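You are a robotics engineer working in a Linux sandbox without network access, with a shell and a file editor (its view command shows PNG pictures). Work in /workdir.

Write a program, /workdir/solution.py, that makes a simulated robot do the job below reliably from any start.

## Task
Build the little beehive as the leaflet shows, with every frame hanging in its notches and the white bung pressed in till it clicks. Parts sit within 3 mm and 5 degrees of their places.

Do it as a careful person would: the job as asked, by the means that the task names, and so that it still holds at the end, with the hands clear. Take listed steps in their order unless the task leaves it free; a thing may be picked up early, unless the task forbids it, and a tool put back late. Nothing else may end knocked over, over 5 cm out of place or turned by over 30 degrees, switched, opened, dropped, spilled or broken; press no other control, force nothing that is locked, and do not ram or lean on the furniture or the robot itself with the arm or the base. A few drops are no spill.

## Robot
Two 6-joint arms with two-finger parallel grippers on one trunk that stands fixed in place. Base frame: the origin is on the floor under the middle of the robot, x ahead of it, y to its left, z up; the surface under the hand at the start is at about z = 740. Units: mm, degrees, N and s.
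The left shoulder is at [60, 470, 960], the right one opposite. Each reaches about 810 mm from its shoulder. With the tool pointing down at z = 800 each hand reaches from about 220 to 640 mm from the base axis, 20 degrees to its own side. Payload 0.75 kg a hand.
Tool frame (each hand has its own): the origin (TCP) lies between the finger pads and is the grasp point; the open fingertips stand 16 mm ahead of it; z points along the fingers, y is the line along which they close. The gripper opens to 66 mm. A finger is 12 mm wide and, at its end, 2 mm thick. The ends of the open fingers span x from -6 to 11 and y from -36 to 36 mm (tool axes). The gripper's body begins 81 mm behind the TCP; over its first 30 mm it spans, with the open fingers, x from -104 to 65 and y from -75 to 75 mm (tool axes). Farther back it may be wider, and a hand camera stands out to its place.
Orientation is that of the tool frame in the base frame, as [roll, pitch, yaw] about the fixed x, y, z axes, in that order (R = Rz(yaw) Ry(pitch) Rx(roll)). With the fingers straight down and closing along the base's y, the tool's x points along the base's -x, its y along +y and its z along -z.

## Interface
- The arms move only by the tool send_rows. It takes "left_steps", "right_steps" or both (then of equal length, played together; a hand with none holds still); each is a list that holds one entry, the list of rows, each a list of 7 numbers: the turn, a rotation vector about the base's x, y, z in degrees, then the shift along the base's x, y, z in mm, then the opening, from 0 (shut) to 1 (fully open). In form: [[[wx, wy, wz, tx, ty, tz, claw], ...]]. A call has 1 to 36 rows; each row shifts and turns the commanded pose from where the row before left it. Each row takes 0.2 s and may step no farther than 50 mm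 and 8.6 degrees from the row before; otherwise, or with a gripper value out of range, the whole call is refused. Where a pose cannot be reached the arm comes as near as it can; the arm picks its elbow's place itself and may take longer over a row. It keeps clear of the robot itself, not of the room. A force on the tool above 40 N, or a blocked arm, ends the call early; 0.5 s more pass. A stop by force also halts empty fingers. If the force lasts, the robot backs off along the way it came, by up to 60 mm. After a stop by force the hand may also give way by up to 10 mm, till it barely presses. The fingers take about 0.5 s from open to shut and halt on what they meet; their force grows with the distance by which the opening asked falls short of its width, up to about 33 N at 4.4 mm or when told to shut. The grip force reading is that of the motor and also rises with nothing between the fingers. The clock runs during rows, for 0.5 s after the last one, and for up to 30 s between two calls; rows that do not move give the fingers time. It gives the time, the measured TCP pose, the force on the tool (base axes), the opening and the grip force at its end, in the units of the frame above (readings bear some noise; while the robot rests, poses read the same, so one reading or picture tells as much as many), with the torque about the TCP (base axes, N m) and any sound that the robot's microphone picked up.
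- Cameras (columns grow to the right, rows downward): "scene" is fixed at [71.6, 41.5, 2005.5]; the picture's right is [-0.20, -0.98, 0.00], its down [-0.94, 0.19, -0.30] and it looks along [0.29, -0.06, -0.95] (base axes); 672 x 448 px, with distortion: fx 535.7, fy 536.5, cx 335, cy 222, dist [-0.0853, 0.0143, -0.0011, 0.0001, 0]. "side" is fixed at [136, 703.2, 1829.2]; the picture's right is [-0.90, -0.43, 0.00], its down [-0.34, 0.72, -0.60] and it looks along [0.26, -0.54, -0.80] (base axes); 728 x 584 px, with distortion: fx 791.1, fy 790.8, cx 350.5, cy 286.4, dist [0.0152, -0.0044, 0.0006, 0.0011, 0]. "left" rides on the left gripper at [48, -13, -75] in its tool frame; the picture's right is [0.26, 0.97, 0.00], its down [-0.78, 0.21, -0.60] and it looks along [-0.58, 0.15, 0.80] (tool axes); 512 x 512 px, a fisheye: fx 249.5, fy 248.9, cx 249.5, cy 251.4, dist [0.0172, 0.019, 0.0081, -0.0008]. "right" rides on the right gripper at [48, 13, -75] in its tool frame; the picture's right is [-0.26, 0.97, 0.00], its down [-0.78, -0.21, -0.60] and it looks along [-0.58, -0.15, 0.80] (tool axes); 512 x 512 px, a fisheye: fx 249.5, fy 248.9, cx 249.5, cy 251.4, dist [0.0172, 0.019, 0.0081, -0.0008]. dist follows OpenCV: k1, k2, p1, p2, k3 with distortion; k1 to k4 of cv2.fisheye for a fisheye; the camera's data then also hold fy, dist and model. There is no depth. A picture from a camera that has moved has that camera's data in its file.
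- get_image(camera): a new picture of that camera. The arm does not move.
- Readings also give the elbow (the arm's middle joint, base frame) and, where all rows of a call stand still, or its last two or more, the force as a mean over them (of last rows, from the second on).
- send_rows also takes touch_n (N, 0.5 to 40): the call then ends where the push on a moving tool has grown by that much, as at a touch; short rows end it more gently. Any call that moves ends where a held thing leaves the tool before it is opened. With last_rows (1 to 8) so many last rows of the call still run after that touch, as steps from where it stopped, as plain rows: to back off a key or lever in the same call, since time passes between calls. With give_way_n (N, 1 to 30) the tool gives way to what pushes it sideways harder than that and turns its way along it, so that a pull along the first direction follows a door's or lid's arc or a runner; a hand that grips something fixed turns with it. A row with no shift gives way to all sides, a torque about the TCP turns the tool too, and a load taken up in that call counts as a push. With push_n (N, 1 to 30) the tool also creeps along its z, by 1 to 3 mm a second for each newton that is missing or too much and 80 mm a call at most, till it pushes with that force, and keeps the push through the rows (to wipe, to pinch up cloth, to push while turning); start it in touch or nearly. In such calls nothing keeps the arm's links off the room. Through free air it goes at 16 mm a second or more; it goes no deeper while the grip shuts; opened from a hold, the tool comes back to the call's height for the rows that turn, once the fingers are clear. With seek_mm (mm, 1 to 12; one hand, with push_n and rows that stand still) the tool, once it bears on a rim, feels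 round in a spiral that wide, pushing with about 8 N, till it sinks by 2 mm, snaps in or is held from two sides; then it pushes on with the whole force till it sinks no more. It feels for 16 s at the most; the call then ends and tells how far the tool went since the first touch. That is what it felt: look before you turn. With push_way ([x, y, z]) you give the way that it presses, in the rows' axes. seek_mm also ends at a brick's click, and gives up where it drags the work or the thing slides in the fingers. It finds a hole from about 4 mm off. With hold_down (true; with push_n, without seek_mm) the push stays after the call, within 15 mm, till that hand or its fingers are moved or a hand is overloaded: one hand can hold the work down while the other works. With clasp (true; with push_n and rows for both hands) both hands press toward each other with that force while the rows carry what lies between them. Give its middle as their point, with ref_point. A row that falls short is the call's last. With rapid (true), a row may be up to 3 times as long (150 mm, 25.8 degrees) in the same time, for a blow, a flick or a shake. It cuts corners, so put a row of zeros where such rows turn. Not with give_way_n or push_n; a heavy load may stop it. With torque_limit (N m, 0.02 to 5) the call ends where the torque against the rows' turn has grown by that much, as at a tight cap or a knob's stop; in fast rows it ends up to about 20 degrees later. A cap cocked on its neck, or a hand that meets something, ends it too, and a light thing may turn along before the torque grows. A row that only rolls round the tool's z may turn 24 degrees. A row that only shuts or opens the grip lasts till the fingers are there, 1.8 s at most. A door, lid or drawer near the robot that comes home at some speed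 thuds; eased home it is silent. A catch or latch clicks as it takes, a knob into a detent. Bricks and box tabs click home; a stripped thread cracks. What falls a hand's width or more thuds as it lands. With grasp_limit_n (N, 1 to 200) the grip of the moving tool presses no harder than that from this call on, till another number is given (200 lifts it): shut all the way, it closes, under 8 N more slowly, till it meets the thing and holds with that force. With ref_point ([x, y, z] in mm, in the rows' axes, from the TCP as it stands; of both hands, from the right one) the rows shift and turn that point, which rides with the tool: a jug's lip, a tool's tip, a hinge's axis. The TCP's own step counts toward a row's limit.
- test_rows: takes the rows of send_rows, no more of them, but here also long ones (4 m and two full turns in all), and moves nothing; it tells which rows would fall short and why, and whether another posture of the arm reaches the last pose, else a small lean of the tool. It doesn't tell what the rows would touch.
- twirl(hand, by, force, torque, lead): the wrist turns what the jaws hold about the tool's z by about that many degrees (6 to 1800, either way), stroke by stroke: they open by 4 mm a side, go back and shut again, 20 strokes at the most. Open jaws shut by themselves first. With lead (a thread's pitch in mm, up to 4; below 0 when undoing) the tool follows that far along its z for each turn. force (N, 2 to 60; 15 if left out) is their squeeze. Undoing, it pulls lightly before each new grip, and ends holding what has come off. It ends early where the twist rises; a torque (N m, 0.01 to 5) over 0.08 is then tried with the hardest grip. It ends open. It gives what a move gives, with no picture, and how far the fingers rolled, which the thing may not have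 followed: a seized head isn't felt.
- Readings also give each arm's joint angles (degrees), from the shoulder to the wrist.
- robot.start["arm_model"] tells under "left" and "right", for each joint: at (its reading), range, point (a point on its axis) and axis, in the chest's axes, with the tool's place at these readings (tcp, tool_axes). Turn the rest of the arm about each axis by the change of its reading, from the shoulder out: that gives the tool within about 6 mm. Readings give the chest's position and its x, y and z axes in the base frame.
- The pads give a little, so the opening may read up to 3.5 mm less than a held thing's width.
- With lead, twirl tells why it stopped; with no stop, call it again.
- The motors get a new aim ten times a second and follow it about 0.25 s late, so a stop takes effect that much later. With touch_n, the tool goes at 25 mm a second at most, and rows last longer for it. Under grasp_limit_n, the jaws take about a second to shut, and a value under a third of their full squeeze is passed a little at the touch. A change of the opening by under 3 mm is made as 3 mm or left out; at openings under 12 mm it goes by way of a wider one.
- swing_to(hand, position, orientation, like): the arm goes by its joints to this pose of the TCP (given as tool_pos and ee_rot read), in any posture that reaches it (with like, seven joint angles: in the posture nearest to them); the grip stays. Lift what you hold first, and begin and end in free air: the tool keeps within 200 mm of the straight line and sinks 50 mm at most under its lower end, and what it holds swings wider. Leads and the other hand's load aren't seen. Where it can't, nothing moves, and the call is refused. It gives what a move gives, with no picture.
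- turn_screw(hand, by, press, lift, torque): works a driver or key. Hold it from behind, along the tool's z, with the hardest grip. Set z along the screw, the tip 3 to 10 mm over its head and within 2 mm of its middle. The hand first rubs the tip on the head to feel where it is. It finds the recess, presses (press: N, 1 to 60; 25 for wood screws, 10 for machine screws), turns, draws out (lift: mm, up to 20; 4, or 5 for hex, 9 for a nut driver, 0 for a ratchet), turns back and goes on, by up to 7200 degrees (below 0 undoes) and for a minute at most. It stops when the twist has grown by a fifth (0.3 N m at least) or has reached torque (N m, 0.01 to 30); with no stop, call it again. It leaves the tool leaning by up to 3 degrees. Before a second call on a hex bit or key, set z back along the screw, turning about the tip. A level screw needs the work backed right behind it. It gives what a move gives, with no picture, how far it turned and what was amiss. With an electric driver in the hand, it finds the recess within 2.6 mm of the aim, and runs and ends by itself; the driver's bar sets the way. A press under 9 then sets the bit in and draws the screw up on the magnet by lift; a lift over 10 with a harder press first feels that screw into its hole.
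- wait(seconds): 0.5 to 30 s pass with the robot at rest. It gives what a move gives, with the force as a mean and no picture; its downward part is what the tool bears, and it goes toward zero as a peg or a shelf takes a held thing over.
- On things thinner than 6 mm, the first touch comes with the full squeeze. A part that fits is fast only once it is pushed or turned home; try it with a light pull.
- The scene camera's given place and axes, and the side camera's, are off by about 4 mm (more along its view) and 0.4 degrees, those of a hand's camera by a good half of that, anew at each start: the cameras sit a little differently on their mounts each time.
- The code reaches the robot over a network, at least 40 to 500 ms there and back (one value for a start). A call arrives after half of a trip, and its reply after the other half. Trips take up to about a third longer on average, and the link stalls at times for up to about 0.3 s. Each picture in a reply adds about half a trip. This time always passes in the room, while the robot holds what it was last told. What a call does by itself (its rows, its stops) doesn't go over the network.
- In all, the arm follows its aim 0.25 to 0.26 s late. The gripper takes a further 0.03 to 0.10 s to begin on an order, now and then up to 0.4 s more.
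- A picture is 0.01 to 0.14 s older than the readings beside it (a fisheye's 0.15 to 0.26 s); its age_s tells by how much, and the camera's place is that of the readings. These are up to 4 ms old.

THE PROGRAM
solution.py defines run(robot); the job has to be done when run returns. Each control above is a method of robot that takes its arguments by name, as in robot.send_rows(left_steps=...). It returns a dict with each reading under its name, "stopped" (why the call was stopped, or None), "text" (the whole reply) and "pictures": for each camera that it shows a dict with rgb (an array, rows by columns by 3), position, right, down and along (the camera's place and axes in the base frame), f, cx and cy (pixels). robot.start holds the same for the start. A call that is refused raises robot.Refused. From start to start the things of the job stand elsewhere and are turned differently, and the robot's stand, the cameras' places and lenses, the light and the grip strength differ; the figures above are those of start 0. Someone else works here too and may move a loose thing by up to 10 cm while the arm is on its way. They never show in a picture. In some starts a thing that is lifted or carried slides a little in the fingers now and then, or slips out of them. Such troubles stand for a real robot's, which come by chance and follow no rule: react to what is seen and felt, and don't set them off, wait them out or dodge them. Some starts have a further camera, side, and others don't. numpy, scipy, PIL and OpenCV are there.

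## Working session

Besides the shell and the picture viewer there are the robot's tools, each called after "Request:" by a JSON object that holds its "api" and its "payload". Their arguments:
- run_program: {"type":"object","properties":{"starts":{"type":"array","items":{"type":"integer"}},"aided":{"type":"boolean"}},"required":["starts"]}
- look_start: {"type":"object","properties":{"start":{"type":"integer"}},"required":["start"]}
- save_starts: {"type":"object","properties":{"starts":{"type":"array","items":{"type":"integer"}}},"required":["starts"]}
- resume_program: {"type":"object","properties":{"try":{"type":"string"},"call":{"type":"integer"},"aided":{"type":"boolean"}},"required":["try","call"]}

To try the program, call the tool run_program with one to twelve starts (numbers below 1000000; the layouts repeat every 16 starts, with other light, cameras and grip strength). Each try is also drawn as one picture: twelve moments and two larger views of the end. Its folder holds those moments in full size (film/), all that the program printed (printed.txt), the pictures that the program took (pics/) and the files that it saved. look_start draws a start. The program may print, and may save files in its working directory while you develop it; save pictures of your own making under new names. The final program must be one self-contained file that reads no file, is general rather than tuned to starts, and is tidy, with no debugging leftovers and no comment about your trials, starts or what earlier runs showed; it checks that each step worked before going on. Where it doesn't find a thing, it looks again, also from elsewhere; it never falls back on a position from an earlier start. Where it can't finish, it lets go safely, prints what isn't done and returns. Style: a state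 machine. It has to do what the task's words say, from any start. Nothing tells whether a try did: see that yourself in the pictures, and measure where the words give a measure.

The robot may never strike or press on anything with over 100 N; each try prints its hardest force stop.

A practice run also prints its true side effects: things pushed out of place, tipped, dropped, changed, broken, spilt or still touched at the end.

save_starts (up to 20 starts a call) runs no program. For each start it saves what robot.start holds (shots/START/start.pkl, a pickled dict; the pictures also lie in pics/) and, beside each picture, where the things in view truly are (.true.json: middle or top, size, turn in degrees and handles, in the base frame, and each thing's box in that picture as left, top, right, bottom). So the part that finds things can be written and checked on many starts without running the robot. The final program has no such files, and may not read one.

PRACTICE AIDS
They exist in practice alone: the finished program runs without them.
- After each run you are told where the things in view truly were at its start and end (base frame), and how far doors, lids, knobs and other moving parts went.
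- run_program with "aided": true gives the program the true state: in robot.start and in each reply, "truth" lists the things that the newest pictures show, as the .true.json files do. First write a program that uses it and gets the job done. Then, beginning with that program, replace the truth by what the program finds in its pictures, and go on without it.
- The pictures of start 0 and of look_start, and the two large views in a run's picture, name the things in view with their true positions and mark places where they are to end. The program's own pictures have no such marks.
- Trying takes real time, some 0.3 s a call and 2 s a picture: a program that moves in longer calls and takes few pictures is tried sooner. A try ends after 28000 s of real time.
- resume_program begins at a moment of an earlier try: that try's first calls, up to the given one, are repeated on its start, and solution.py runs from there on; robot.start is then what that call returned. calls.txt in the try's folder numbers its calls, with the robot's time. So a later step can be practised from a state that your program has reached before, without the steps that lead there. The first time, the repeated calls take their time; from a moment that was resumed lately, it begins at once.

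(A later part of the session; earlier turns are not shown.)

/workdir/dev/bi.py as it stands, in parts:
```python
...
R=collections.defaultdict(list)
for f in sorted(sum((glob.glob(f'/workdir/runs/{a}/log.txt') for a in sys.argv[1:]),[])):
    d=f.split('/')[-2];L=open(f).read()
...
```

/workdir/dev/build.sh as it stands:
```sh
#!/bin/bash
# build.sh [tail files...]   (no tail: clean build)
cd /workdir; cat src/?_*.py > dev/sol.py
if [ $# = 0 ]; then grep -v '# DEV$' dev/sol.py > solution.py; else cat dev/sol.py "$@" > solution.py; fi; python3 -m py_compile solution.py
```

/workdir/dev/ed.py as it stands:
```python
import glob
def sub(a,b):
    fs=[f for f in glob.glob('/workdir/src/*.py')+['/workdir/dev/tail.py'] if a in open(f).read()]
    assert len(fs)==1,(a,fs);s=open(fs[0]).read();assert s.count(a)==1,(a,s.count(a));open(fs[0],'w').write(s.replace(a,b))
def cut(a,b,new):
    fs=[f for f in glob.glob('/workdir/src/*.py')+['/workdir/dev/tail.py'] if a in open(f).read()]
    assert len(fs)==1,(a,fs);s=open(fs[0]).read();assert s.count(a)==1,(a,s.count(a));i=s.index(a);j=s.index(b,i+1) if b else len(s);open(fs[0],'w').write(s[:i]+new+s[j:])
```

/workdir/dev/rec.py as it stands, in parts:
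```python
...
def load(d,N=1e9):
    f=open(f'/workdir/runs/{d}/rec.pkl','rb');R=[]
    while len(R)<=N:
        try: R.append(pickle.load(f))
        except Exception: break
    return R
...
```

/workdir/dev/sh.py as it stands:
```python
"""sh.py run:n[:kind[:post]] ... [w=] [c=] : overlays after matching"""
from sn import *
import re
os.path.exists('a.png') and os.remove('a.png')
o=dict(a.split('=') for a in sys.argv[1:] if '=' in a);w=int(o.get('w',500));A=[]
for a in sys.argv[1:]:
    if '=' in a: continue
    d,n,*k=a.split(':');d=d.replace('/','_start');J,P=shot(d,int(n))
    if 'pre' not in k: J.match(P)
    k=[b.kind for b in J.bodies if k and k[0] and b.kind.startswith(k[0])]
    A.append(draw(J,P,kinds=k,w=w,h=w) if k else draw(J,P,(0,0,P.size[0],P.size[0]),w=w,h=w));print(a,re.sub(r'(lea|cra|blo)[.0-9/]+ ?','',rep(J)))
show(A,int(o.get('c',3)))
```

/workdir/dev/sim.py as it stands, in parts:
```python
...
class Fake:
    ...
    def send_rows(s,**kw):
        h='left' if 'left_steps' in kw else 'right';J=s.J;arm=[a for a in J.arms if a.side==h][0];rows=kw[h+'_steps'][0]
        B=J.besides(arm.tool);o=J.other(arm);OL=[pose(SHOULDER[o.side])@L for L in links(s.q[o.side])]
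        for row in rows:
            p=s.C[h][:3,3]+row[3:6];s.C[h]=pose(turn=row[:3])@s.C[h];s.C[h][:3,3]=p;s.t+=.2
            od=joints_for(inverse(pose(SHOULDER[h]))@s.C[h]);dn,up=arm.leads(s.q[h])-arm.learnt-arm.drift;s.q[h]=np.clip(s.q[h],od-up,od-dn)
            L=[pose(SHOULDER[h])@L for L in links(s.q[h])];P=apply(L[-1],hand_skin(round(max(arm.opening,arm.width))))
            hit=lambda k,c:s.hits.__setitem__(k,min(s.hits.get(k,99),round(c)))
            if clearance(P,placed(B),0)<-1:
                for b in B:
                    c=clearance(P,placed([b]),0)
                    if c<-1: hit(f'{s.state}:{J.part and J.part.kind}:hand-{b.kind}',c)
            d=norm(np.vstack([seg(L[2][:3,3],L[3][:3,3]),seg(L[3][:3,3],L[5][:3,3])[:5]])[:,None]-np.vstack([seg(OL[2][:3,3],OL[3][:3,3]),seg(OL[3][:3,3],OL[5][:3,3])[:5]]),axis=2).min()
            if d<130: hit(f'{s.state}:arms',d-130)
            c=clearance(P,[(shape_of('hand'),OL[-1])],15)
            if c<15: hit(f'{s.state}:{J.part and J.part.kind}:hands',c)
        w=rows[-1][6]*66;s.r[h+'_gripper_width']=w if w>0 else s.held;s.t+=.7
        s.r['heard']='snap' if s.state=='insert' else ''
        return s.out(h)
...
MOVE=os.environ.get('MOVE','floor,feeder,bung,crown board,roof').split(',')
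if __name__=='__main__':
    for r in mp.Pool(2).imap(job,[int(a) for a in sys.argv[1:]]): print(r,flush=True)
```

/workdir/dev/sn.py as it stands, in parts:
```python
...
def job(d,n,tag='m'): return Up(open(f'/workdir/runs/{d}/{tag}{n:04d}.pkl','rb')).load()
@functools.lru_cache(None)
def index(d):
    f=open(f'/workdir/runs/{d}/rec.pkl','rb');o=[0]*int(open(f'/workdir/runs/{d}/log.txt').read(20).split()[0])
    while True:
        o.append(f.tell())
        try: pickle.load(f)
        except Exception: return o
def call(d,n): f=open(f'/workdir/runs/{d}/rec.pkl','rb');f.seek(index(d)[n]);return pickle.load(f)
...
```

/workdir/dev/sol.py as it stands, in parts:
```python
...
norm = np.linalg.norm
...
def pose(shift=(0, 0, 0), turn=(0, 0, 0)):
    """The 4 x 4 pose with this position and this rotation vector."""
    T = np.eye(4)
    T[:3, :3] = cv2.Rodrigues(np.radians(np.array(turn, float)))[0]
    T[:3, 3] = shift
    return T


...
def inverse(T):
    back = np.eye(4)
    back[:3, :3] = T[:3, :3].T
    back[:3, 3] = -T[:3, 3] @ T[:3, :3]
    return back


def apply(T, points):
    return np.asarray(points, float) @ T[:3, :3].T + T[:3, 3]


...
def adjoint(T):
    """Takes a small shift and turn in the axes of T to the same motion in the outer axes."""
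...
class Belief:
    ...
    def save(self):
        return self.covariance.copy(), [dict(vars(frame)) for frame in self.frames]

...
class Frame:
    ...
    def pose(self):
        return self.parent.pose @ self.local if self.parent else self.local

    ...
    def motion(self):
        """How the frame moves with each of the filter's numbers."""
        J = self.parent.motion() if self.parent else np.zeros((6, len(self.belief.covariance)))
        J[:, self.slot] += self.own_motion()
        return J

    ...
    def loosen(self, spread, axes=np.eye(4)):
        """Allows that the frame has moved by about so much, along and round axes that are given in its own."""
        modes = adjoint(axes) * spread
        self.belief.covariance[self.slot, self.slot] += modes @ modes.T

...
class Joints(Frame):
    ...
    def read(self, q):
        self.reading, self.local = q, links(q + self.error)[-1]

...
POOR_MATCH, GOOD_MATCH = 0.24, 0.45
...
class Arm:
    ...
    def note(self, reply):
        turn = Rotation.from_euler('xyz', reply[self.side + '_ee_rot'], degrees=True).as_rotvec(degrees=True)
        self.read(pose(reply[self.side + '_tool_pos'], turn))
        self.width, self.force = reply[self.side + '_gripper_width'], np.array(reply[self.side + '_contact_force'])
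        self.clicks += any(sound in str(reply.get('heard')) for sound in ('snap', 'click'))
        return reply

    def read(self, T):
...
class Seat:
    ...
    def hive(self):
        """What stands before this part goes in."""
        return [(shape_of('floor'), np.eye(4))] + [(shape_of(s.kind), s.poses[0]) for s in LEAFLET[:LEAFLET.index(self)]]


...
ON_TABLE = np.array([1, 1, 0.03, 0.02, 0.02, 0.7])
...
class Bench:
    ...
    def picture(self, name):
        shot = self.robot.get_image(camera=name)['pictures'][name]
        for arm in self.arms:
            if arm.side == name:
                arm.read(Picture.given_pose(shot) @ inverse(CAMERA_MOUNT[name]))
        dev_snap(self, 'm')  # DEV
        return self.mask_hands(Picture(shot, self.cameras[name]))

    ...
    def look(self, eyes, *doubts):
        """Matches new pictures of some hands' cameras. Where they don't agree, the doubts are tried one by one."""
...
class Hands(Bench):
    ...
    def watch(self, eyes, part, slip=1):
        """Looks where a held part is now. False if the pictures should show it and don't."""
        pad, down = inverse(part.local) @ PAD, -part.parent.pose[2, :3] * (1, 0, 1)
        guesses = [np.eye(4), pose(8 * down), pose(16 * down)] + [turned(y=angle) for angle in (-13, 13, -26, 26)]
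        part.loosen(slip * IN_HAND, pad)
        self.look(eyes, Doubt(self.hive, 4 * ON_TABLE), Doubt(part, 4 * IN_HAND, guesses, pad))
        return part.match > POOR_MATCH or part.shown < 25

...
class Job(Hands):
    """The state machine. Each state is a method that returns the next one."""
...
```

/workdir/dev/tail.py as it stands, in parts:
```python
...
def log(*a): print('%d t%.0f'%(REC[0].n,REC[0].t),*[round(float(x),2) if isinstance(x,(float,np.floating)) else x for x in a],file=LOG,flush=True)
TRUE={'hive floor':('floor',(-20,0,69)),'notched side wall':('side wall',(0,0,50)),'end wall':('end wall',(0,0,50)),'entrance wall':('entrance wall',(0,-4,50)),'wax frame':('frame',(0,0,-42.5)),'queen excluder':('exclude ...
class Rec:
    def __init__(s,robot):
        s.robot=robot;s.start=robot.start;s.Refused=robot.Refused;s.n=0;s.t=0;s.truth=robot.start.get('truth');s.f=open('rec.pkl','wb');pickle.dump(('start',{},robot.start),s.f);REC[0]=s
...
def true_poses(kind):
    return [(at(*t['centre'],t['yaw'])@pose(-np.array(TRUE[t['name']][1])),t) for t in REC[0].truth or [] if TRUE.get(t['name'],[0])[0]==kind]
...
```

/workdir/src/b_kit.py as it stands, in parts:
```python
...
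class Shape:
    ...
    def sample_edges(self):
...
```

```bash
cd /workdir/dev && export OMP_NUM_THREADS=1 OPENBLAS_NUM_THREADS=1; python3 sh.py 020/117:836 020/97:842 w=700 c=2; cat ../src/d_sight.py
```

```text
020/117:836 roo.5/359 rac.5/106 sid.5/119 fra.3/16 fra.2/15 fra.4/15 fra.2/14 exc.9/10 cro.5/80 flo.5/267 
020/97:842 roo.7/338 rac.8/148 sid.9/100 fra.7/15 fra1.0/13 fra.9/13 fra.9/12 exc.5/10 cro.7/83 flo.8/274 


# ---------------------------------------------------------------------------------------------------- pictures

COLOUR_LOW, COLOUR_STEP, COLOUR_BINS = np.array([3.1, -0.8, -1.2]), np.array([0.15, 0.03, 0.03]), (20, 70, 64)


def tones(logs):
    """Brightness, redness and blueness of logarithmic colours."""
    return logs @ np.array([[0, 1, 0], [1, -1, -1], [0, 0, 1]], np.float32)


def colour_bin(logs):
    cell = ((tones(logs) - COLOUR_LOW) / COLOUR_STEP + 0.5).astype(int)
    return np.ravel_multi_index(np.moveaxis(cell, -1, 0), COLOUR_BINS, mode='clip')


@functools.lru_cache(None)
def likeness():
    """How well each colour bin suits each material, from 0 to 1. Anything suits the background."""
    bins = np.indices(COLOUR_BINS).reshape(3, -1).T * COLOUR_STEP + COLOUR_LOW
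    table = np.ones((BACKGROUND + 1, len(bins)), np.float32)
    for row, colours in zip(table, PALETTE.values()):
        shade, middle, lit = np.array(colours)
        ramp = np.vstack([np.linspace(*ends, 7) for ends in ((0.4 * shade, shade), (shade, middle), (middle, lit), (lit, 1.3 * lit))])
        usual = np.r_[np.geomspace(0.02, 0.3, 7), np.ones(14), np.geomspace(0.3, 0.02, 7)]
        row[:] = np.max([weight * np.exp(-0.5 * (((bins - tone) / (0.16, 0.055, 0.055)) ** 2).sum(1))
                         for weight, tone in zip(usual, tones(np.log(ramp + 25)))], 0)
    return table


@functools.lru_cache(None)
def rough_likeness():
    return likeness() ** np.float32([[0.2 / SHEEN.get(material, 1) ** 2] for material in (*MATERIALS, None)])


class Camera(Frame):
    """A camera's true place, the tint in which it shows the table, and its last tally of standing things."""
    tint, checked, shown, match = None, False, 0, 0


class Picture:
    """One picture with its lens, balanced on the table's colour, and with the robot's own dark shape masked."""

    def __init__(self, shot, camera):
        self.camera = camera
        self.focal = np.array([shot['f'], shot.get('fy', shot['f'])], float)
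        self.centre = np.array([shot['cx'], shot['cy']], float)
        self.fisheye = shot.get('model') == 'fisheye'
        self.distortion = np.array(shot.get('dist', (0,) * 5), float)
        rgb = cv2.GaussianBlur(np.float32(shot['rgb']), (0, 0), 0.6)
        self.size = np.array(rgb.shape[1::-1])
        rgb *= self.balance(rgb)
        self.logs = np.log(rgb + 25)
        soft = cv2.GaussianBlur(rgb, (0, 0), 1.0)
        dark = np.uint8((soft.max(2) < 85) & (np.ptp(soft, axis=2) < 16))
        _, label, stats, _ = cv2.connectedComponentsWithStats(cv2.morphologyEx(dark, cv2.MORPH_OPEN, np.ones((3, 3))))
        self.hidden = cv2.dilate(np.uint8((stats[:, cv2.CC_STAT_AREA] > 2000)[label] & (label > 0)), np.ones((9, 9)))

    @staticmethod
    def given_pose(shot):
        axes = np.c_[shot['right'], shot['down'], shot['along']]
        return pose(shot['position'], turn_of(axes))

    def balance(self, rgb):
        """Gains that give the commonest wood colour the table's value."""
        table = np.array(PALETTE['table'][1], np.float32)
        sample = tones(np.log(rgb[::4, ::4].reshape(-1, 3) + 1))
        sample = sample[sample[:, 0] > np.log(70)]
        if self.camera.tint is None:
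            count, red, blue = np.histogram2d(*sample[:, 1:].T, bins=50, range=((0, 0.5), (-0.65, -0.15)))
            i, j = np.unravel_index(ndimage.gaussian_filter(count, 2, mode='constant').argmax(), count.shape)
            self.camera.tint = np.array([red[i], blue[j]]) + 0.005
        wood = sample[norm(sample[:, 1:] - self.camera.tint, axis=1) < 0.04, 0]
        level = np.median(wood) if len(wood) > 100 else np.log(table[1])
        return np.float32(table / np.exp(level + np.insert(self.camera.tint, 1, 0)))

    def project(self, points):
        """Pixels of points that are given in the camera's axes."""
        k = self.distortion
        if self.fisheye:
            off = np.hypot(points[..., 0], points[..., 1]) + 1e-9
            angle = np.arctan2(off, points[..., 2])
            flat = points[..., :2] * (angle * np.polyval([*k[3::-1], 1], angle ** 2) / off)[..., None]
        else:
            x, y = np.moveaxis(np.clip(points[..., :2] / np.maximum(points[..., 2:], 1), -1.3, 1.3), -1, 0)
            r2 = x * x + y * y
            gain = 1 + r2 * (k[0] + r2 * (k[1] + r2 * k[4])) + 2 * (k[2] * y + k[3] * x)
            flat = np.stack([x * gain + k[3] * r2, y * gain + k[2] * r2], -1)
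        return flat * self.focal + self.centre

    def hide(self, corners):
        hull = cv2.convexHull(np.int32(np.rint(self.project(corners))))
        cv2.fillConvexPoly(self.hidden, hull, 1)
        cv2.polylines(self.hidden, [hull], True, 1, 4)

    def reveal_beside(self, centres, radius):
        """Ahead of a hand's own fingertips, what is dark can be the robot only toward these balls."""
        beside = np.zeros_like(self.hidden)
        cv2.circle(beside[:int(self.centre[1] - 0.3 * self.focal[1])], np.int32(self.centre), int(1.1 * self.focal[0]), 1, -1)
        for pixel, distance in zip(self.project(centres), norm(centres, axis=1)):
            cv2.circle(beside, np.int32(pixel), int(1.3 * self.focal[0] * radius / distance), 0, -1)
        self.hidden &= 1 - beside

    def rays(self, pixels):
        flat = ((np.asarray(pixels, float) - self.centre) / self.focal).reshape(-1, 1, 2)
        flat = (cv2.fisheye if self.fisheye else cv2).undistortPoints(flat, np.eye(3), self.distortion)[:, 0]
        return unit(np.c_[flat, np.ones(len(flat))])

    def shows(self, points):
        """Which of these points (camera axes) fall in the picture and beside the robot."""
        pixels = self.project(points)
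        column, row = np.clip(pixels, 0, self.size - 1).astype(int).T
        inside = ((pixels > 4) & (pixels < self.size - 5)).all(1) & (unit(points)[:, 2] > 0.35)
        return inside & (self.hidden[row, column] == 0)


# ---------------------------------------------------------------------------------------------------- edge matching

class Edges:
    """Sample points on the edges that a picture should show, and the evidence for them along their normals."""

    def __init__(self, picture, poses, body, points, tangents, sides):
        self.picture, self.body, self.sides = picture, body, sides
        self.pixel = picture.project(points)
        self.along = unit(picture.project(points + 0.1 * tangents) - self.pixel)
        self.normal = self.along[:, ::-1] * (-1, 1)
        slope = np.stack([((picture.project(points + 0.01 * e) - self.pixel) * self.normal).sum(1) * 100
                          for e in np.eye(3)], 1)
        self.share = np.where(sides[0] != sides[1], 1.0, 0.35)
        self.weight = self.share / (1 + (0.3 * norm(slope, axis=1)) ** 2)
        self.shift = np.zeros((len(body), 6 * len(poses)))      # pixels per small motion of each body
        motion = np.c_[slope, np.radians(np.cross(points, slope))]
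        for i, T in enumerate(poses):
            self.shift[body == i, 6 * i:6 * i + 6] = motion[body == i] @ adjoint(T)

    @classmethod
    def of(cls, picture, bodies):
        view = placed(bodies, inverse(picture.camera.pose))
        samples = []
        for i, (shape, T) in enumerate(view):
            points, tangents = apply(T, shape.edge), shape.tangent @ T[:3, :3].T
            spacing = shape.EDGE_STEP * picture.focal[0] * norm(np.cross(points, tangents), axis=1) / (points ** 2).sum(1)
            keep = np.flatnonzero(shape.rank < spacing / (4 if picture.fisheye else 2.5))
            keep = keep[picture.shows(points[keep])]
            samples.append((np.full(len(keep), i), points[keep], tangents[keep]))
        body, points, tangents = map(np.concatenate, zip(*samples))
        rays = unit(points)
        aside = np.cross(rays, tangents)
        seen = (cast(rays, view)[0] > norm(points, axis=1) - 0.8) & (norm(aside, axis=1) > 0.15)
        body, points, tangents, rays, aside = (v[seen] for v in (body, points, tangents, rays, unit(aside)))
        hits = [cast(unit(rays + side / picture.focal[0] * aside), view)[1:] for side in (-1.2, 1.2)]
        owner, material, face = np.array(hits).transpose(1, 0, 2)
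        keep = ((material[0] != material[1]) | (face[0] != face[1])) & (owner == body).any(0)
        return cls(picture, [T for _, T in view], body[keep], points[keep], tangents[keep], material[:, keep])

    def scan(self, reach, masked=True):
        """Measures, every half pixel up to reach on both sides, the contrast and how like the edge it looks."""
        steps = np.arange(-reach - 2, reach + 2.01, 0.5)
        line = self.pixel[:, None] + steps[:, None] * self.normal[:, None]
        logs = sum(cv2.remap(self.picture.logs, np.float32(line + off * self.along[:, None]), None, cv2.INTER_CUBIC,
                             borderMode=cv2.BORDER_REPLICATE) for off in (-1.3, 0, 1.3)) / 3
        change = (logs[:, 6:-2] - logs[:, 2:-6]) / 2
        self.steps = steps[4:-4]
        self.contrast = np.sqrt(change.mean(2) ** 2 + 6 * change.var(2))
        bins = colour_bin(logs)
        suits = rough_likeness()[self.sides[0][:, None], bins[:, :-8]] * rough_likeness()[self.sides[1][:, None], bins[:, 8:]]
        self.evidence = self.contrast ** 2 / (self.contrast ** 2 + 0.045 ** 2) * (0.15 + 0.85 * suits)
        if masked:
            self.evidence *= cv2.remap(self.picture.hidden, np.float32(line[:, 4:-4]), None, cv2.INTER_NEAREST) == 0

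    def search(self, rows, start, modes, rng):
        """The mix of modes (pixels per sample, unit prior) that lays these samples best on the evidence."""
        spread = np.sqrt((modes ** 2).sum(1).mean())
        if spread < 1.2:
            return np.zeros(modes.shape[1])
        every = slice(None, None, len(rows) // 500 + 1)
        rows, start, modes = rows[every], start[every], modes[every]
        evidence = self.evidence[rows] - ndimage.uniform_filter1d(self.evidence[rows], 41, 1)
        mean, scatter = np.zeros(modes.shape[1]), 1.5 * np.eye(modes.shape[1])
        for blur in np.geomspace(np.clip(spread, 2, 6), 1.5, 6):
            mixes = rng.multivariate_normal(mean, scatter, 600, check_valid='ignore')
            index = np.clip((mixes @ modes.T + start - self.steps[0]) * 2 + 0.5, 0, len(self.steps) - 1).astype(int)
            score = ndimage.gaussian_filter1d(evidence, blur, 1)[np.arange(len(rows)), index] @ self.share[rows]
            best = mixes[np.argsort(0.003 * (mixes ** 2).sum(1) - score / (self.share[rows].sum() + 10))[:25]]
            mean, scatter = best.mean(0), 1.2 * np.cov(best.T)
        return best[0]

    def nearest(self, expected, width):
        """For each sample the offset of the likeliest contrast peak near the expected one, and its evidence."""
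        c = self.contrast
        peak = (c[:, 1:-1] > c[:, :-2]) & (c[:, 1:-1] >= c[:, 2:])
        worth = peak * self.evidence[:, 1:-1]
        pull = np.exp(-0.5 * ((self.steps[1:-1] - expected[:, None]) / width) ** 2)
        i, j = np.arange(len(c)), (worth * c[:, 1:-1] ** 0.3 * pull).argmax(1)
        before, top, after = c[i, j], c[i, j + 1], c[i, j + 2]
        return self.steps[j + 1] + 0.25 * np.clip((after - before) / (2 * top - before - after + 1e-9), -1, 1), worth[i, j]

    def fit(self, prior, motion, origin, widths):
        """Robust fit of the bodies' motions. Gives them, their information, and each body's samples and match."""
        count = len(prior) // 6
        expected = np.bincount(self.body, self.share, count)
        trusted = np.ones(count)
        for width in widths:
            offset, worth = self.nearest(self.shift @ (motion - origin), width)
            offset += self.shift @ origin
            for _ in range(3):
                weight = trusted[self.body] * self.weight * worth / (1 + (2 * (offset - self.shift @ motion) / width) ** 2) ** 2
                information = self.shift.T @ (self.shift * weight[:, None])
                motion = np.linalg.solve(np.eye(len(prior)) + prior @ information, prior @ self.shift.T @ (weight * offset))
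            agrees = np.minimum(2 * worth, 1) * self.share * (abs(offset - self.shift @ motion) * np.sqrt(self.weight / self.share) < 1)
            match = np.bincount(self.body, agrees, count) / np.maximum(expected, 1)
            trusted = np.interp(match, (POOR_MATCH + 0.08, GOOD_MATCH), (0, 1)) * (expected >= 8)
        return motion, information, expected * (expected >= 8), match * (expected >= 8)


POOR_MATCH, GOOD_MATCH = 0.24, 0.45
FINGER_OUTLINE = (((-13.7, 36.6, -15), (-1.5, 32.9, 15.8)), ((-1.5, 32.9, 15.8), (8.4, 33.1, 15.7)),
                  ((7.9, 37.1, 15), (12.5, 46.8, -8)))


def root_of(covariance):
    values, vectors = np.linalg.eigh(covariance)
    return vectors * np.sqrt(np.maximum(values, 1e-10))


def model_error(frame, camera):
    """The covariance of what small faults of a model do to its pose in a picture."""
    size = norm(np.ptp(frame.shape.bounds, axis=0)) if isinstance(frame, Body) else 340
    distance = np.r_[1.3 / size * (inverse(frame.pose) @ camera.pose)[:3, 3], 0, 0, 0]
    return np.diag(np.repeat((0.14, 27 / size), 3) ** 2) + np.outer(distance, distance)


class Sighting:
    """Brings the belief in line with one picture of some frames."""

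    def __init__(self, picture, frames):
        self.picture, self.frames, self.belief = picture, frames, picture.camera.belief
        self.eye = picture.camera.motion()
        self.rows = np.vstack([adjoint(inverse(f.pose)) @ (f.motion() - self.eye) for f in frames])
        self.gain = self.belief.covariance @ self.rows.T
        self.prior = self.rows @ self.gain + linalg.block_diag(*(model_error(f, picture.camera) for f in frames))
        self.applied = np.zeros(len(self.gain))

    def adopt(self, motion, information=None):
        change = self.gain @ np.linalg.solve(self.prior, motion)
        self.belief.correct(change - self.applied)
        self.applied = change
        if information is not None:
            learnt = np.linalg.solve(np.eye(len(motion)) + information @ self.prior, information)
            P = self.belief.covariance - self.gain @ learnt @ self.gain.T
            self.belief.covariance = (P + P.T) / 2

    def rough_motion(self, edges, rng):
        """Searches first for the camera's error, which all bodies share, then for each body's own."""
        P = self.belief.covariance
        eye = adjoint(inverse(self.picture.camera.pose)) @ self.eye
        shared = np.linalg.solve(root_of(eye @ P @ eye.T), eye @ self.gain).T
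        own = self.prior - shared @ shared.T
        motion = shared @ edges.search(np.arange(len(edges.body)), np.zeros(len(edges.body)), edges.shift @ shared, rng)
        for i in np.flatnonzero(np.bincount(edges.body) > 12):
            rows, part = np.flatnonzero(edges.body == i), slice(6 * i, 6 * i + 6)
            modes = root_of(own[part, part])
            motion[part] += modes @ edges.search(rows, edges.shift[rows] @ motion, edges.shift[rows, part] @ modes, rng)
        return motion

    def match_bodies(self, rng):
        for body in self.frames:
            body.shown = body.match = 0
        edges = Edges.of(self.picture, self.frames)
        if len(edges.body) < 12:
            return
        spread = np.sqrt(np.percentile((edges.shift @ self.prior * edges.shift).sum(1), 98))
        edges.scan(int(np.clip(3 * spread + 4, 8, 45)))
        motion = self.rough_motion(edges, rng)
        motion = edges.fit(self.prior, motion, 0 * motion, (3, 2))[0]
        self.adopt(motion)
        edges = Edges.of(self.picture, self.frames)
        if len(edges.body) < 12:
            return self.adopt(0 * motion)
        edges.scan(5)
        motion, information, *counts = edges.fit(self.prior, motion, self.rows @ self.applied, (2, 1.5, 1.5))
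        self.adopt(motion, information)
        for body, shown, match in zip(self.frames, *counts):
            body.shown, body.match = shown, match

    def match_fingers(self, rng):
        """Finds how a hand's camera sits, from the outline of the fully open fingers."""
        T = inverse(self.picture.camera.local)
        lines = np.array([np.array(line)[::side] * (1, side, 1) for side in (1, -1) for line in FINGER_OUTLINE])
        points = np.linspace(lines[:, 0], lines[:, 1], 12)[2:-2].reshape(-1, 3)
        tangents = np.tile(unit(lines[:, 1] - lines[:, 0]), (8, 1))
        sides = np.repeat([[BACKGROUND], [MATERIALS.index('robot')]], len(points), 1)
        edges = Edges(self.picture, [T], np.zeros(len(points), int), apply(T, points), tangents @ T[:3, :3].T, sides)
        edges.scan(25, masked=False)
        modes = root_of(self.prior)
        motion = modes @ edges.search(np.arange(len(points)), np.zeros(len(points)), edges.shift @ modes, rng)
        motion, information, _, (match,) = edges.fit(self.prior, motion, 0 * motion, (3, 2))
        if match > 0.7:
            self.adopt(motion, information / 4)
        return match > 0.7
```

View /workdir/dev/a.png

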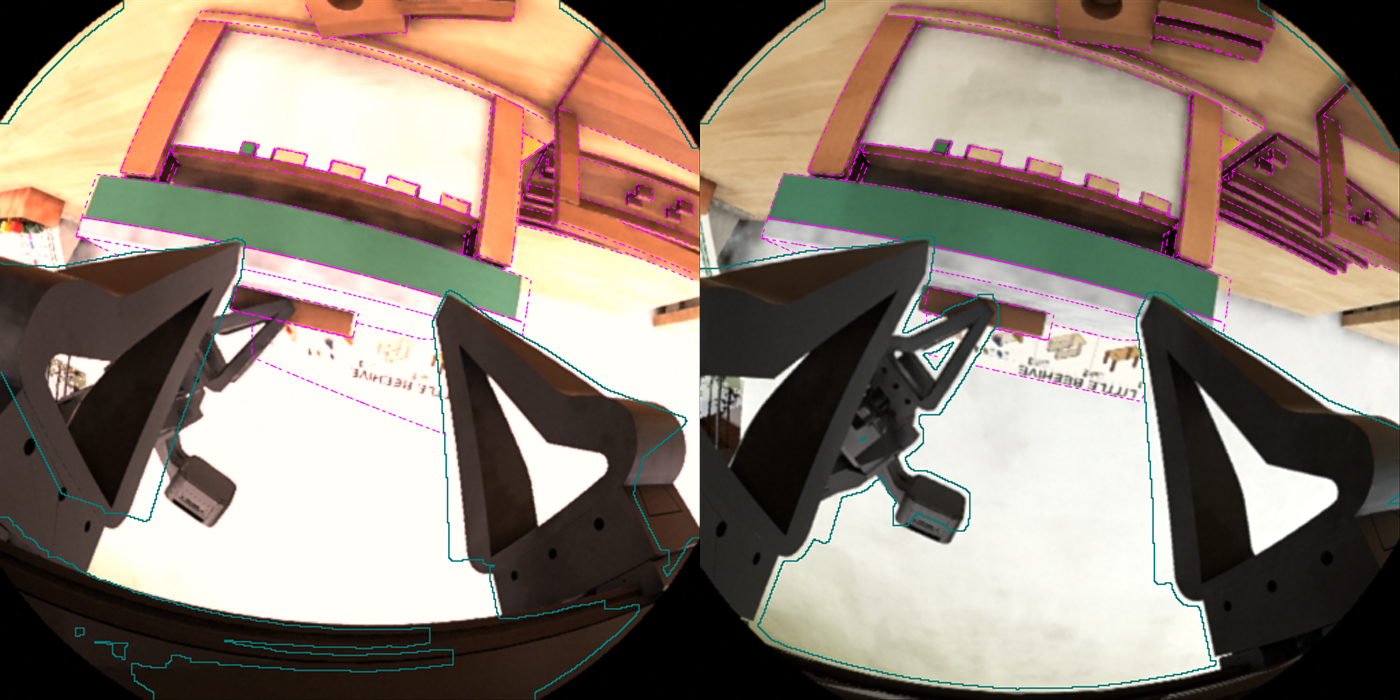

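```bash
cd /workdir/dev && sed -n '/^class Shape/,/^def placed/p' ../src/b_kit.py | head -75; sed -n 75,170p ../src/c_belief.py
```

```text
class Shape:
    """A union of boxes and upright cylinders, with sample points on its edges and faces."""
    EDGE_STEP = 2.5

    def __init__(self, groups):
        materials, spans, rounds = zip(*itertools.chain(*groups))
        self.material, self.round = np.array(materials), np.array(rounds)
        self.low, self.high = np.array(spans).transpose(2, 0, 1)
        self.middle, self.half = (self.low + self.high) / 2, (self.high - self.low) / 2
        self.bounds = np.array([self.low.min(0), self.high.max(0)])
        self.corners = np.array(list(itertools.product(*self.bounds.T)))
        self.edge, self.tangent = self.sample_edges()
        self.rank = np.arange(len(self.edge)) * 0.618034 % 1

    def sample_edges(self):
        points, tangents = [], []
        for middle, half, is_round in zip(self.middle, self.half, self.round):
            if is_round:
                a = np.linspace(0, 2 * np.pi, 36, endpoint=False)
                for end in (-1, 1):
                    points.append(middle + half * np.c_[np.cos(a), np.sin(a), np.full(36, end)])
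                    tangents.append(np.c_[-np.sin(a), np.cos(a), np.zeros(36)])
                continue
            for axis, u, v in itertools.product(range(3), (-1, 1), (-1, 1)):
                n = round(2 * half[axis] / self.EDGE_STEP)
                line = np.c_[np.linspace(-1, 1, 2 * n + 1)[1::2], np.full(n, u), np.full(n, v)]
                points.append(middle + half * np.roll(line, axis, 1))
                tangents.append(np.tile(np.eye(3)[axis], (n, 1)))
        points, tangents = np.vstack(points), np.vstack(tangents)
        u = np.cross(tangents, np.where(abs(tangents[:, 2:]) > 0.5, [1, 0, 0], [0, 0, 1]))
        v = np.cross(tangents, u)
        around = [self.material_at(points + 0.2 * (i * u + j * v)) for i, j in ((1, 1), (1, -1), (-1, -1), (-1, 1))]
        a, b, c, d = around
        real = ~((a == b) & (c == d) | (a == d) & (b == c)) & (np.min(around, 0) < 0)
        return points[real], tangents[real]

    def distances(self, points):
        """Signed distance of each point from each solid."""
        out = abs(points[:, None] - self.middle)
        out[:, self.round, 0] = norm(out[:, self.round, :2], axis=2)
        out[:, self.round, 1] = 0
        out -= self.half
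        return norm(np.maximum(out, 0), axis=2) + np.minimum(out.max(2), 0)

    def material_at(self, points):
        inside = self.distances(points)[:, ::-1] < 0
        return np.where(inside.any(1), self.material[::-1][inside.argmax(1)], -1)

    def cast(self, origin, rays):
        """The rays that pass the bounds: their indices, depths, and the materials and face axes that they hit."""
        def slabs(scale, low, high):
            near, far = 0, np.inf
            for axis in range(3):
                a, b = low[:, axis, None] * scale[axis], high[:, axis, None] * scale[axis]
                near, far = np.maximum(near, np.minimum(a, b)), np.minimum(far, np.maximum(a, b))
            return near, far

        scale = np.ascontiguousarray(1 / (rays.T + 1e-12), np.float32)
        low, high = np.float32(self.low - origin), np.float32(self.high - origin)
        index = np.flatnonzero(np.less(*slabs(scale, low.min(0)[None], high.max(0)[None])))
        scale = scale.take(index, 1)
        near, far = slabs(scale, low, high)
        for i in np.flatnonzero(self.round):
            flat, off = rays[index, :2], (origin - self.middle[i])[:2]
            a, b = (flat * flat).sum(1) + 1e-12, flat @ off
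            root = np.sqrt(np.maximum(b * b - a * (off @ off - self.half[i, 0] ** 2), 0))
            near[i], far[i] = np.maximum(near[i], (-b - root) / a), np.minimum(far[i], (root - b) / a)
        near[near >= far] = np.inf
        solid = near.argmin(0)
        face = np.minimum(low[solid] * scale.T, high[solid] * scale.T).argmax(1)
        return index, near.min(0), self.material[solid], face


@functools.lru_cache(None)
def shape_of(kind):
    def __init__(self, belief, parent, local, spread):
        self.belief, self.slot = belief, belief.add(self)
        self.put(parent, local, spread)

    @property
    def pose(self):
        return self.parent.pose @ self.local if self.parent else self.local

    def own_motion(self):
        return adjoint(self.pose)

    def motion(self):
        """How the frame moves with each of the filter's numbers."""
        J = self.parent.motion() if self.parent else np.zeros((6, len(self.belief.covariance)))
        J[:, self.slot] += self.own_motion()
        return J

    def correct(self, change):
        self.local = self.local @ pose(change[:3], change[3:])

    def put(self, parent, local, spread):
        """Forgets where the frame was and places it anew."""
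        self.parent, self.local = parent, local
        self.belief.covariance[self.slot] = self.belief.covariance[:, self.slot] = 0
        self.loosen(spread)

    def loosen(self, spread, axes=np.eye(4)):
        """Allows that the frame has moved by about so much, along and round axes that are given in its own."""
        modes = adjoint(axes) * spread
        self.belief.covariance[self.slot, self.slot] += modes @ modes.T

    def hand_to(self, parent):
        """Lets the frame ride with another parent from where it is now."""
        T, P = self.pose, self.belief.covariance
        rows = adjoint(inverse(T)) @ (self.motion() - (parent.motion() if parent else 0))
        P[self.slot] = rows @ P
        P[:, self.slot] = P @ rows.T
        self.parent, self.local = parent, inverse(parent.pose) @ T if parent else T

    def rides_on(self, frame):
        return self is frame or self.parent is not None and self.parent.rides_on(frame)


class Joints(Frame):
    """The end of an arm; its six numbers are what the joints' readings are off by."""

    def __init__(self, belief, shoulder):
        self.reading, self.error = np.zeros(6), np.zeros(6)
        super().__init__(belief, shoulder, np.eye(4), (1, 1, 1, 3, 3, 4))

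    def read(self, q):
        self.reading, self.local = q, links(q + self.error)[-1]

    def own_motion(self):
        chain = links(self.reading + self.error)
        return np.array([adjoint(self.parent.pose @ T)[:, 3:] @ axis for T, axis in zip(chain, JOINT_AXES)]).T

    def correct(self, change):
        self.error = self.error + change
        self.read(self.reading)


class Body(Frame):
    """A thing of the kit. Of its edge samples, the last picture should have shown so many, and this part did match."""

    def __init__(self, belief, kind, parent=None, local=None, spread=(0,) * 6):
        super().__init__(belief, parent, at(z=TABLE_Z) if local is None else local, spread)
        self.kind, self.shape = kind, shape_of(kind)
        self.found, self.shown, self.match = False, 0, 0

    @property
    def root(self):
        return self.parent.root if isinstance(self.parent, Body) else self


def shown(bodies):
    return sum(body.shown for body in bodies)


def agreement(bodies):
    """What part of the edges of some bodies the last picture confirmed."""
    return sum(body.match * body.shown for body in bodies) / max(shown(bodies), 1)


def placed(bodies, T=np.eye(4)):
    return [(body.shape, T @ body.pose) for body in bodies]
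```

```bash
cd /workdir/dev && export OMP_NUM_THREADS=1 OPENBLAS_NUM_THREADS=1; python3 - <<'E'
s=open('sn.py').read()
s=s.replace('''def index(d):
''','''def index(d):
    c=f'/workdir/runs/{d}/index.npy'
    if not os.path.exists(c): np.save(c,index0(d))
    return np.load(c)
def index0(d):
''')
open('sn.py','w').write(s)
E
cat > rw.py <<'E'
"""rw.py kinds|all looks runs... : replays the looks of each carry and insert; errors against the truth"""
from sn import *
import glob,re,multiprocessing as mp,types
class Rp:
    def get_image(s,camera): return s.q.pop(0)
def err(J,p,truth):
    S.REC[0]=types.SimpleNamespace(truth=truth);c=true_poses(p.kind);h=true_poses('floor')
    if not c or not h: return None
    T,t=min(c,key=lambda v:norm((v[0]-p.pose)[:3,3]));m=TRUE[t['name']][1]
    return (apply(T,m)-h[0][1]['centre'])-(apply(p.pose,m)-apply(J.hive.pose,TRUE['hive floor'][1]))
def case(a,hook=None):
    d,n0,n1,kind,looks=a;J=job(d,n0,'carry');J.robot=R=Rp();p=J.part;arm=J.way.arm;A={a.side:a for a in J.arms};n=n0;k=0;E=[]
    if J.base is not J.hive: return a,E
    while n<n1 and k<=looks:
        n+=1;name,kw,r=call(d,n)
        if isinstance(r,str): break
        if name!='get_image': A[kw.get('hand') or ('left' if 'left_steps' in kw else 'right')].note(r);continue
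        R.q=[r];eyes=[A[kw['camera']]]
        if eyes[0] is not arm: n+=1;R.q.append(call(d,n)[2]);eyes.append(arm)
        truth=sum((x.get('truth',[]) for x in R.q),[])
        if k==1: arm.tool.loosen(2*arm.WOBBLE)
        if k: J.hive.loosen(ON_TABLE*(1 if k==1 else .3))
        J.watch(eyes,p,(2,3,.5)[min(k,2)]);e=err(J,p,truth);k+=1
        if hook: hook(J,n,e)
        if k>2 and e is not None: E.append(np.r_[e,p.match,J.hive.match])
    return a,E
def cases(kinds,looks,runs):
    C=[]
    for f in sorted(sum((glob.glob(f'/workdir/runs/{a}/log.txt') for a in runs),[])):
        d=f.split('/')[-2];index(d)
        for m in re.finditer(r'== take .*\n(?:(?!.*==).*\n)*(\d+) t\d+ == carry (.*?) \n(?:(?!.*(?:TROUBLE|== release)).*\n)*(\d+)',open(f).read()):
            if kinds=='all' or m[2][:3] in kinds: C.append((d,int(m[1]),int(m[3]),m[2],looks))
    return C
def report(C,tag=''):
    R=[r for r in mp.Pool(2).map(case,C,1) if r[1]];K=collections.defaultdict(list)
    for a,E in R: K[a[3][:3]].append(np.mean(E,0))
    al=np.array(sum(K.values(),[]));e=norm(al[:,:2],axis=1)
    print(tag,'n%d rms %.2f >1.5:%d >2.2:%d match %.2f %.2f |'%(len(e),np.sqrt((e**2).mean()),(e>1.5).sum(),(e>2.2).sum(),*al[:,3:].mean(0)),' '.join('%s %.2f'%(k,np.sqrt((np.array(v)[:,:2]**2).sum(1).mean())) for k,v in K.items()))
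    print('   ',' '.join('%s/%s:%d%s%.1f'%(a[0][:3],a[0][9:],a[1],a[3][:3],norm(np.mean(E,0)[:2])) for a,E in sorted(R,key=lambda r:-norm(np.mean(r[1],0)[:2]))[:8]),flush=True)
if __name__=='__main__':
    C=cases(sys.argv[1],int(sys.argv[2]),sys.argv[3].split(','))
    for v in sys.argv[4:] or ['']:
        exec(v,vars(S));report(C,v)
E
time python3 rw.py all 4 '017*,020*'
```

```text
 n260 rms 1.55 >1.5:42 >2.2:13 match 0.76 0.76 | sid 0.82 end 1.32 ent 1.28 gat 1.45 fee 1.07 exc 0.87 fra 0.85 cro 0.69 bun 1.39 roo 3.85
    020/97:980roo7.4 020/97:1259roo7.1 020/117:1465roo6.8 020/97:1105roo6.5 020/117:1155roo6.4 020/97:827roo6.4 020/117:1316roo5.7 020/117:822roo5.0
real	4m4.351s
user	7m48.297s
sys	0m4.065s
```

```bash
cd /workdir/dev && export OMP_NUM_THREADS=1 OPENBLAS_NUM_THREADS=1; cp -r ../src /tmp/src_020; python3 - <<'E'
from ed import *
sub('''        self.edge, self.tangent = self.sample_edges()''','''        self.edge, self.tangent, self.line = self.sample_edges()''')
sub('''    def sample_edges(self):
''','''    def sample_edges(self):
        """Points on the outer edges, the edges' directions there, and the number of each point's edge."""
''')
sub('''        points, tangents = np.vstack(points), np.vstack(tangents)
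''','''        lines = np.repeat(np.arange(len(points)), [len(line) for line in points])
        points, tangents = np.vstack(points), np.vstack(tangents)
''')
sub('''        return points[real], tangents[real]''','''        return points[real], tangents[real], lines[real]''')
sub('''    def __init__(self, picture, poses, body, points, tangents, sides):''','''    def __init__(self, picture, poses, body, line, points, tangents, sides):''')
sub('''        self.weight = self.share / (1 + (0.3 * norm(slope, axis=1)) ** 2)
''','''        self.blur = np.hypot(1, 0.3 * norm(slope, axis=1))
        line = line * len(poses) + body
        crowd = np.bincount(line, self.share)[line]     # samples on one edge have that edge's fault in common
        self.weight = self.share / (self.blur ** 2 + crowd * (PX ** 2 + (MM * norm(slope, axis=1)) ** 2))
        self.vote = self.share / (1 + crowd / VOTE)
''')
sub('''            samples.append((np.full(len(keep), i), points[keep], tangents[keep]))
        body, points, tangents = map''','''            samples.append((np.full(len(keep), i), shape.line[keep], points[keep], tangents[keep]))
        body, line, points, tangents = map''')
sub('''        body, points, tangents, rays, aside = (v[seen] for v in (body, points, tangents''','''        body, line, points, tangents, rays, aside = (v[seen] for v in (body, line, points, tangents''')
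sub('''body[keep], points[keep], tangents[keep], material''','''body[keep], line[keep], points[keep], tangents[keep], material''')
sub('''* np.sqrt(self.weight / self.share) < 1)''','''< self.blur)''')
sub('''np.zeros(len(points), int), apply(T, points)''','''np.zeros(len(points), int), np.arange(len(points)), apply(T, points)''')
sub('''index] @ self.share[rows]''','''index] @ self.vote[rows]''')
sub('''score / (self.share[rows].sum() + 10))''','''score / (self.vote[rows].sum() + 10 * self.vote[rows].sum() / self.share[rows].sum()))''')
sub('''        for width in widths:
            offset, worth''','''        unsure = np.zeros(len(self.body))
        for width in widths:
            width = np.hypot(width, WIDE * unsure)
            offset, worth''')
sub('''            agrees = np.minimum''','''            unsure = np.sqrt((self.shift @ np.linalg.solve(np.eye(len(prior)) + prior @ information, prior) * self.shift).sum(1))
            agrees = np.minimum''')
sub('''expected[:, None]) / width) ** 2)''','''expected[:, None]) / width[:, None]) ** 2)''')
sub('''POOR_MATCH, GOOD_MATCH = 0.24, 0.45
''','''POOR_MATCH, GOOD_MATCH = 0.24, 0.45
PX, MM, VOTE, WIDE = 0, 0, 1e9, 0
''')
E
./build.sh dev/tail.py; time python3 rw.py roo 4 '017*,020*' 'pass' 'VOTE=10' 'VOTE=1e9;PX=.2;MM=.2' 'VOTE=10' 'WIDE=4' 'VOTE=1e9'
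```

```text
pass n25 rms 3.85 >1.5:12 >2.2:10 match 0.68 0.68 | roo 3.85
    020/97:980roo7.4 020/97:1259roo7.1 020/117:1465roo6.8 020/97:1105roo6.5 020/117:1155roo6.4 020/97:827roo6.4 020/117:1316roo5.7 020/117:822roo5.0
VOTE=10 n25 rms 3.32 >1.5:13 >2.2:9 match 0.67 0.68 | roo 3.32
    020/97:980roo7.4 020/97:1105roo7.1 020/97:1259roo7.1 020/117:1155roo6.4 020/117:1465roo4.0 020/117:822roo3.5 020/117:1316roo3.4 020/117:1021roo3.1
VOTE=1e9;PX=.2;MM=.2 n25 rms 3.28 >1.5:8 >2.2:7 match 0.67 0.66 | roo 3.28
    020/97:1259roo7.1 020/97:980roo7.1 020/97:1105roo7.0 020/117:1155roo6.2 020/117:1021roo5.7 020/117:1316roo5.0 020/117:1465roo2.8 020/117:822roo2.0
VOTE=10 n25 rms 3.12 >1.5:9 >2.2:7 match 0.66 0.66 | roo 3.12
    020/97:1259roo7.1 020/97:980roo7.1 020/97:1105roo7.0 020/117:1465roo5.7 020/117:1316roo5.1 020/117:1021roo3.2 020/117:1155roo3.0 020/117:822roo1.9
WIDE=4 n25 rms 2.38 >1.5:6 >2.2:5 match 0.67 0.66 | roo 2.38
    020/97:980roo7.3 020/97:1259roo6.9 020/117:1155roo3.2 020/117:1021roo3.1 020/97:1105roo2.3 020/117:822roo1.9 020/99:757roo1.3 020/96:866roo1.1
VOTE=1e9 n25 rms 2.42 >1.5:6 >2.2:5 match 0.67 0.66 | roo 2.42
    020/97:980roo7.3 020/97:1259roo6.9 020/97:1105roo3.4 020/117:1155roo3.2 020/117:1021roo3.1 020/117:822roo1.9 020/99:757roo1.3 020/96:866roo1.1
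real	3m30.165s
user	6m42.778s
sys	0m4.030s
```

```bash
cd /workdir/dev && export OMP_NUM_THREADS=1 OPENBLAS_NUM_THREADS=1; cat > r8.py <<'E'
"""error and sigma before the first watched look"""
from rw import *
import rw
def f(a):
    out=[];look=Job.look
    def lk(J,eyes,*d):
        if len(eyes)==2:
            p=J.part;rows=adjoint(inverse(pose(p.pose[:3,3])))@(p.motion()-J.hive.motion());P=(rows@J.belief.covariance@rows.T)[:3,:3]
            e=err(J,p,sum((x.get('truth',[]) for x in J.robot.q),[]))
            if e is not None: out.append(np.r_[e,np.sqrt(np.diag(P))])
            raise StopIteration
        return look(J,eyes,*d)
    Job.look=lk
    try: case(a)
    except StopIteration: pass
    Job.look=look
    return a,out
R=[r for r in mp.Pool(2).map(f,cases('all',1,['017*','020*'])) if r[1]];K=collections.defaultdict(list)
for a,o in R: K[a[3]].append(o[0])
for k,v in K.items(): v=np.array(v);print(k,len(v),'rms',np.sqrt((v[:,:3]**2).mean(0)),'max',abs(v[:,:3]).max(0),'sigma',v[:,3:].mean(0))
print(' '.join(f'{a[0][9:]}:{a[1]}{o[0][:3]}' for a,o in R if a[3]=='roof'))
E
python3 r8.py
```

```text
side wall 30 rms [1.3 1.2 1.1] max [5.5 4.8 2.7] sigma [3.8 6.0 3.4]
end wall 18 rms [1.5 0.8 0.9] max [4.5 1.8 2.9] sigma [6.0 4.6 3.6]
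entrance wall 17 rms [1.0 1.0 1.1] max [2.6 2.6 2.6] sigma [6.7 3.4 2.9]
gate 18 rms [2.2 1.4 0.6] max [4.9 3.0 2.2] sigma [2.8 4.4 3.0]
feeder 17 rms [1.3 1.2 1.3] max [3.1 3.4 2.2] sigma [3.1 6.6 2.8]
excluder 19 rms [1.3 1.1 0.8] max [4.4 4.0 1.9] sigma [2.5 1.8 3.4]
frame 66 rms [1.3 0.9 0.7] max [4.8 3.5 1.9] sigma [2.5 1.8 3.1]
crown board 18 rms [0.6 0.7 1.2] max [1.0 1.8 4.5] sigma [1.9 2.6 2.6]
bung 18 rms [2.2 2.1 0.8] max [6.9 5.9 1.6] sigma [2.7 2.7 2.7]
roof 25 rms [1.2 2.3 2.4] max [3.1 5.8 8.8] sigma [2.5 4.4 2.6]
72:820[-0.4  0.2 -0.7] 74:743[ 0.4  0.2 -0.9] 75:851[-0.9  0.7 -0.7] 76:874[ 0.0 -0.0 -0.9] 79:794[ 0.2  0.4 -0.1] 100:722[-0.1 -0.4 -0.6] 102:860[ 1.2 -0.4 -1.0] 103:962[ 0.3  0.7 -1.2] 105:812[ 0.7 -0.1 -0.2] 109:828[ 0.8 -0.7 -1.1] 110:807[ 1.2  0.6 -0.4] 117:822[ 1.4 -1.1 -2.7] 117:1021[ 1.5 -4.5 -0.1] 117:1155[ 1.0 -2.8 -0.4] 117:1316[-0.8 -3.6 -1.9] 117:1465[ 0.1 -3.8 -3.3] 120:795[ 0.9  0.0 -1.1] 96:866[-0.2  0.7 -0.4] 97:827[ 0.9 -0.7 -0.2] 97:980[ 3.1 -4.7 -8.8] 97:1105[ 1.3 -3.0 -4.5] 97:1259[ 3.0 -5.8 -1.3] 97:1434[ 0.7 -2.2  0.1] 98:954[-1.4 -0.1 -2.1] 99:757[-0.1  0.6 -2.8]
```

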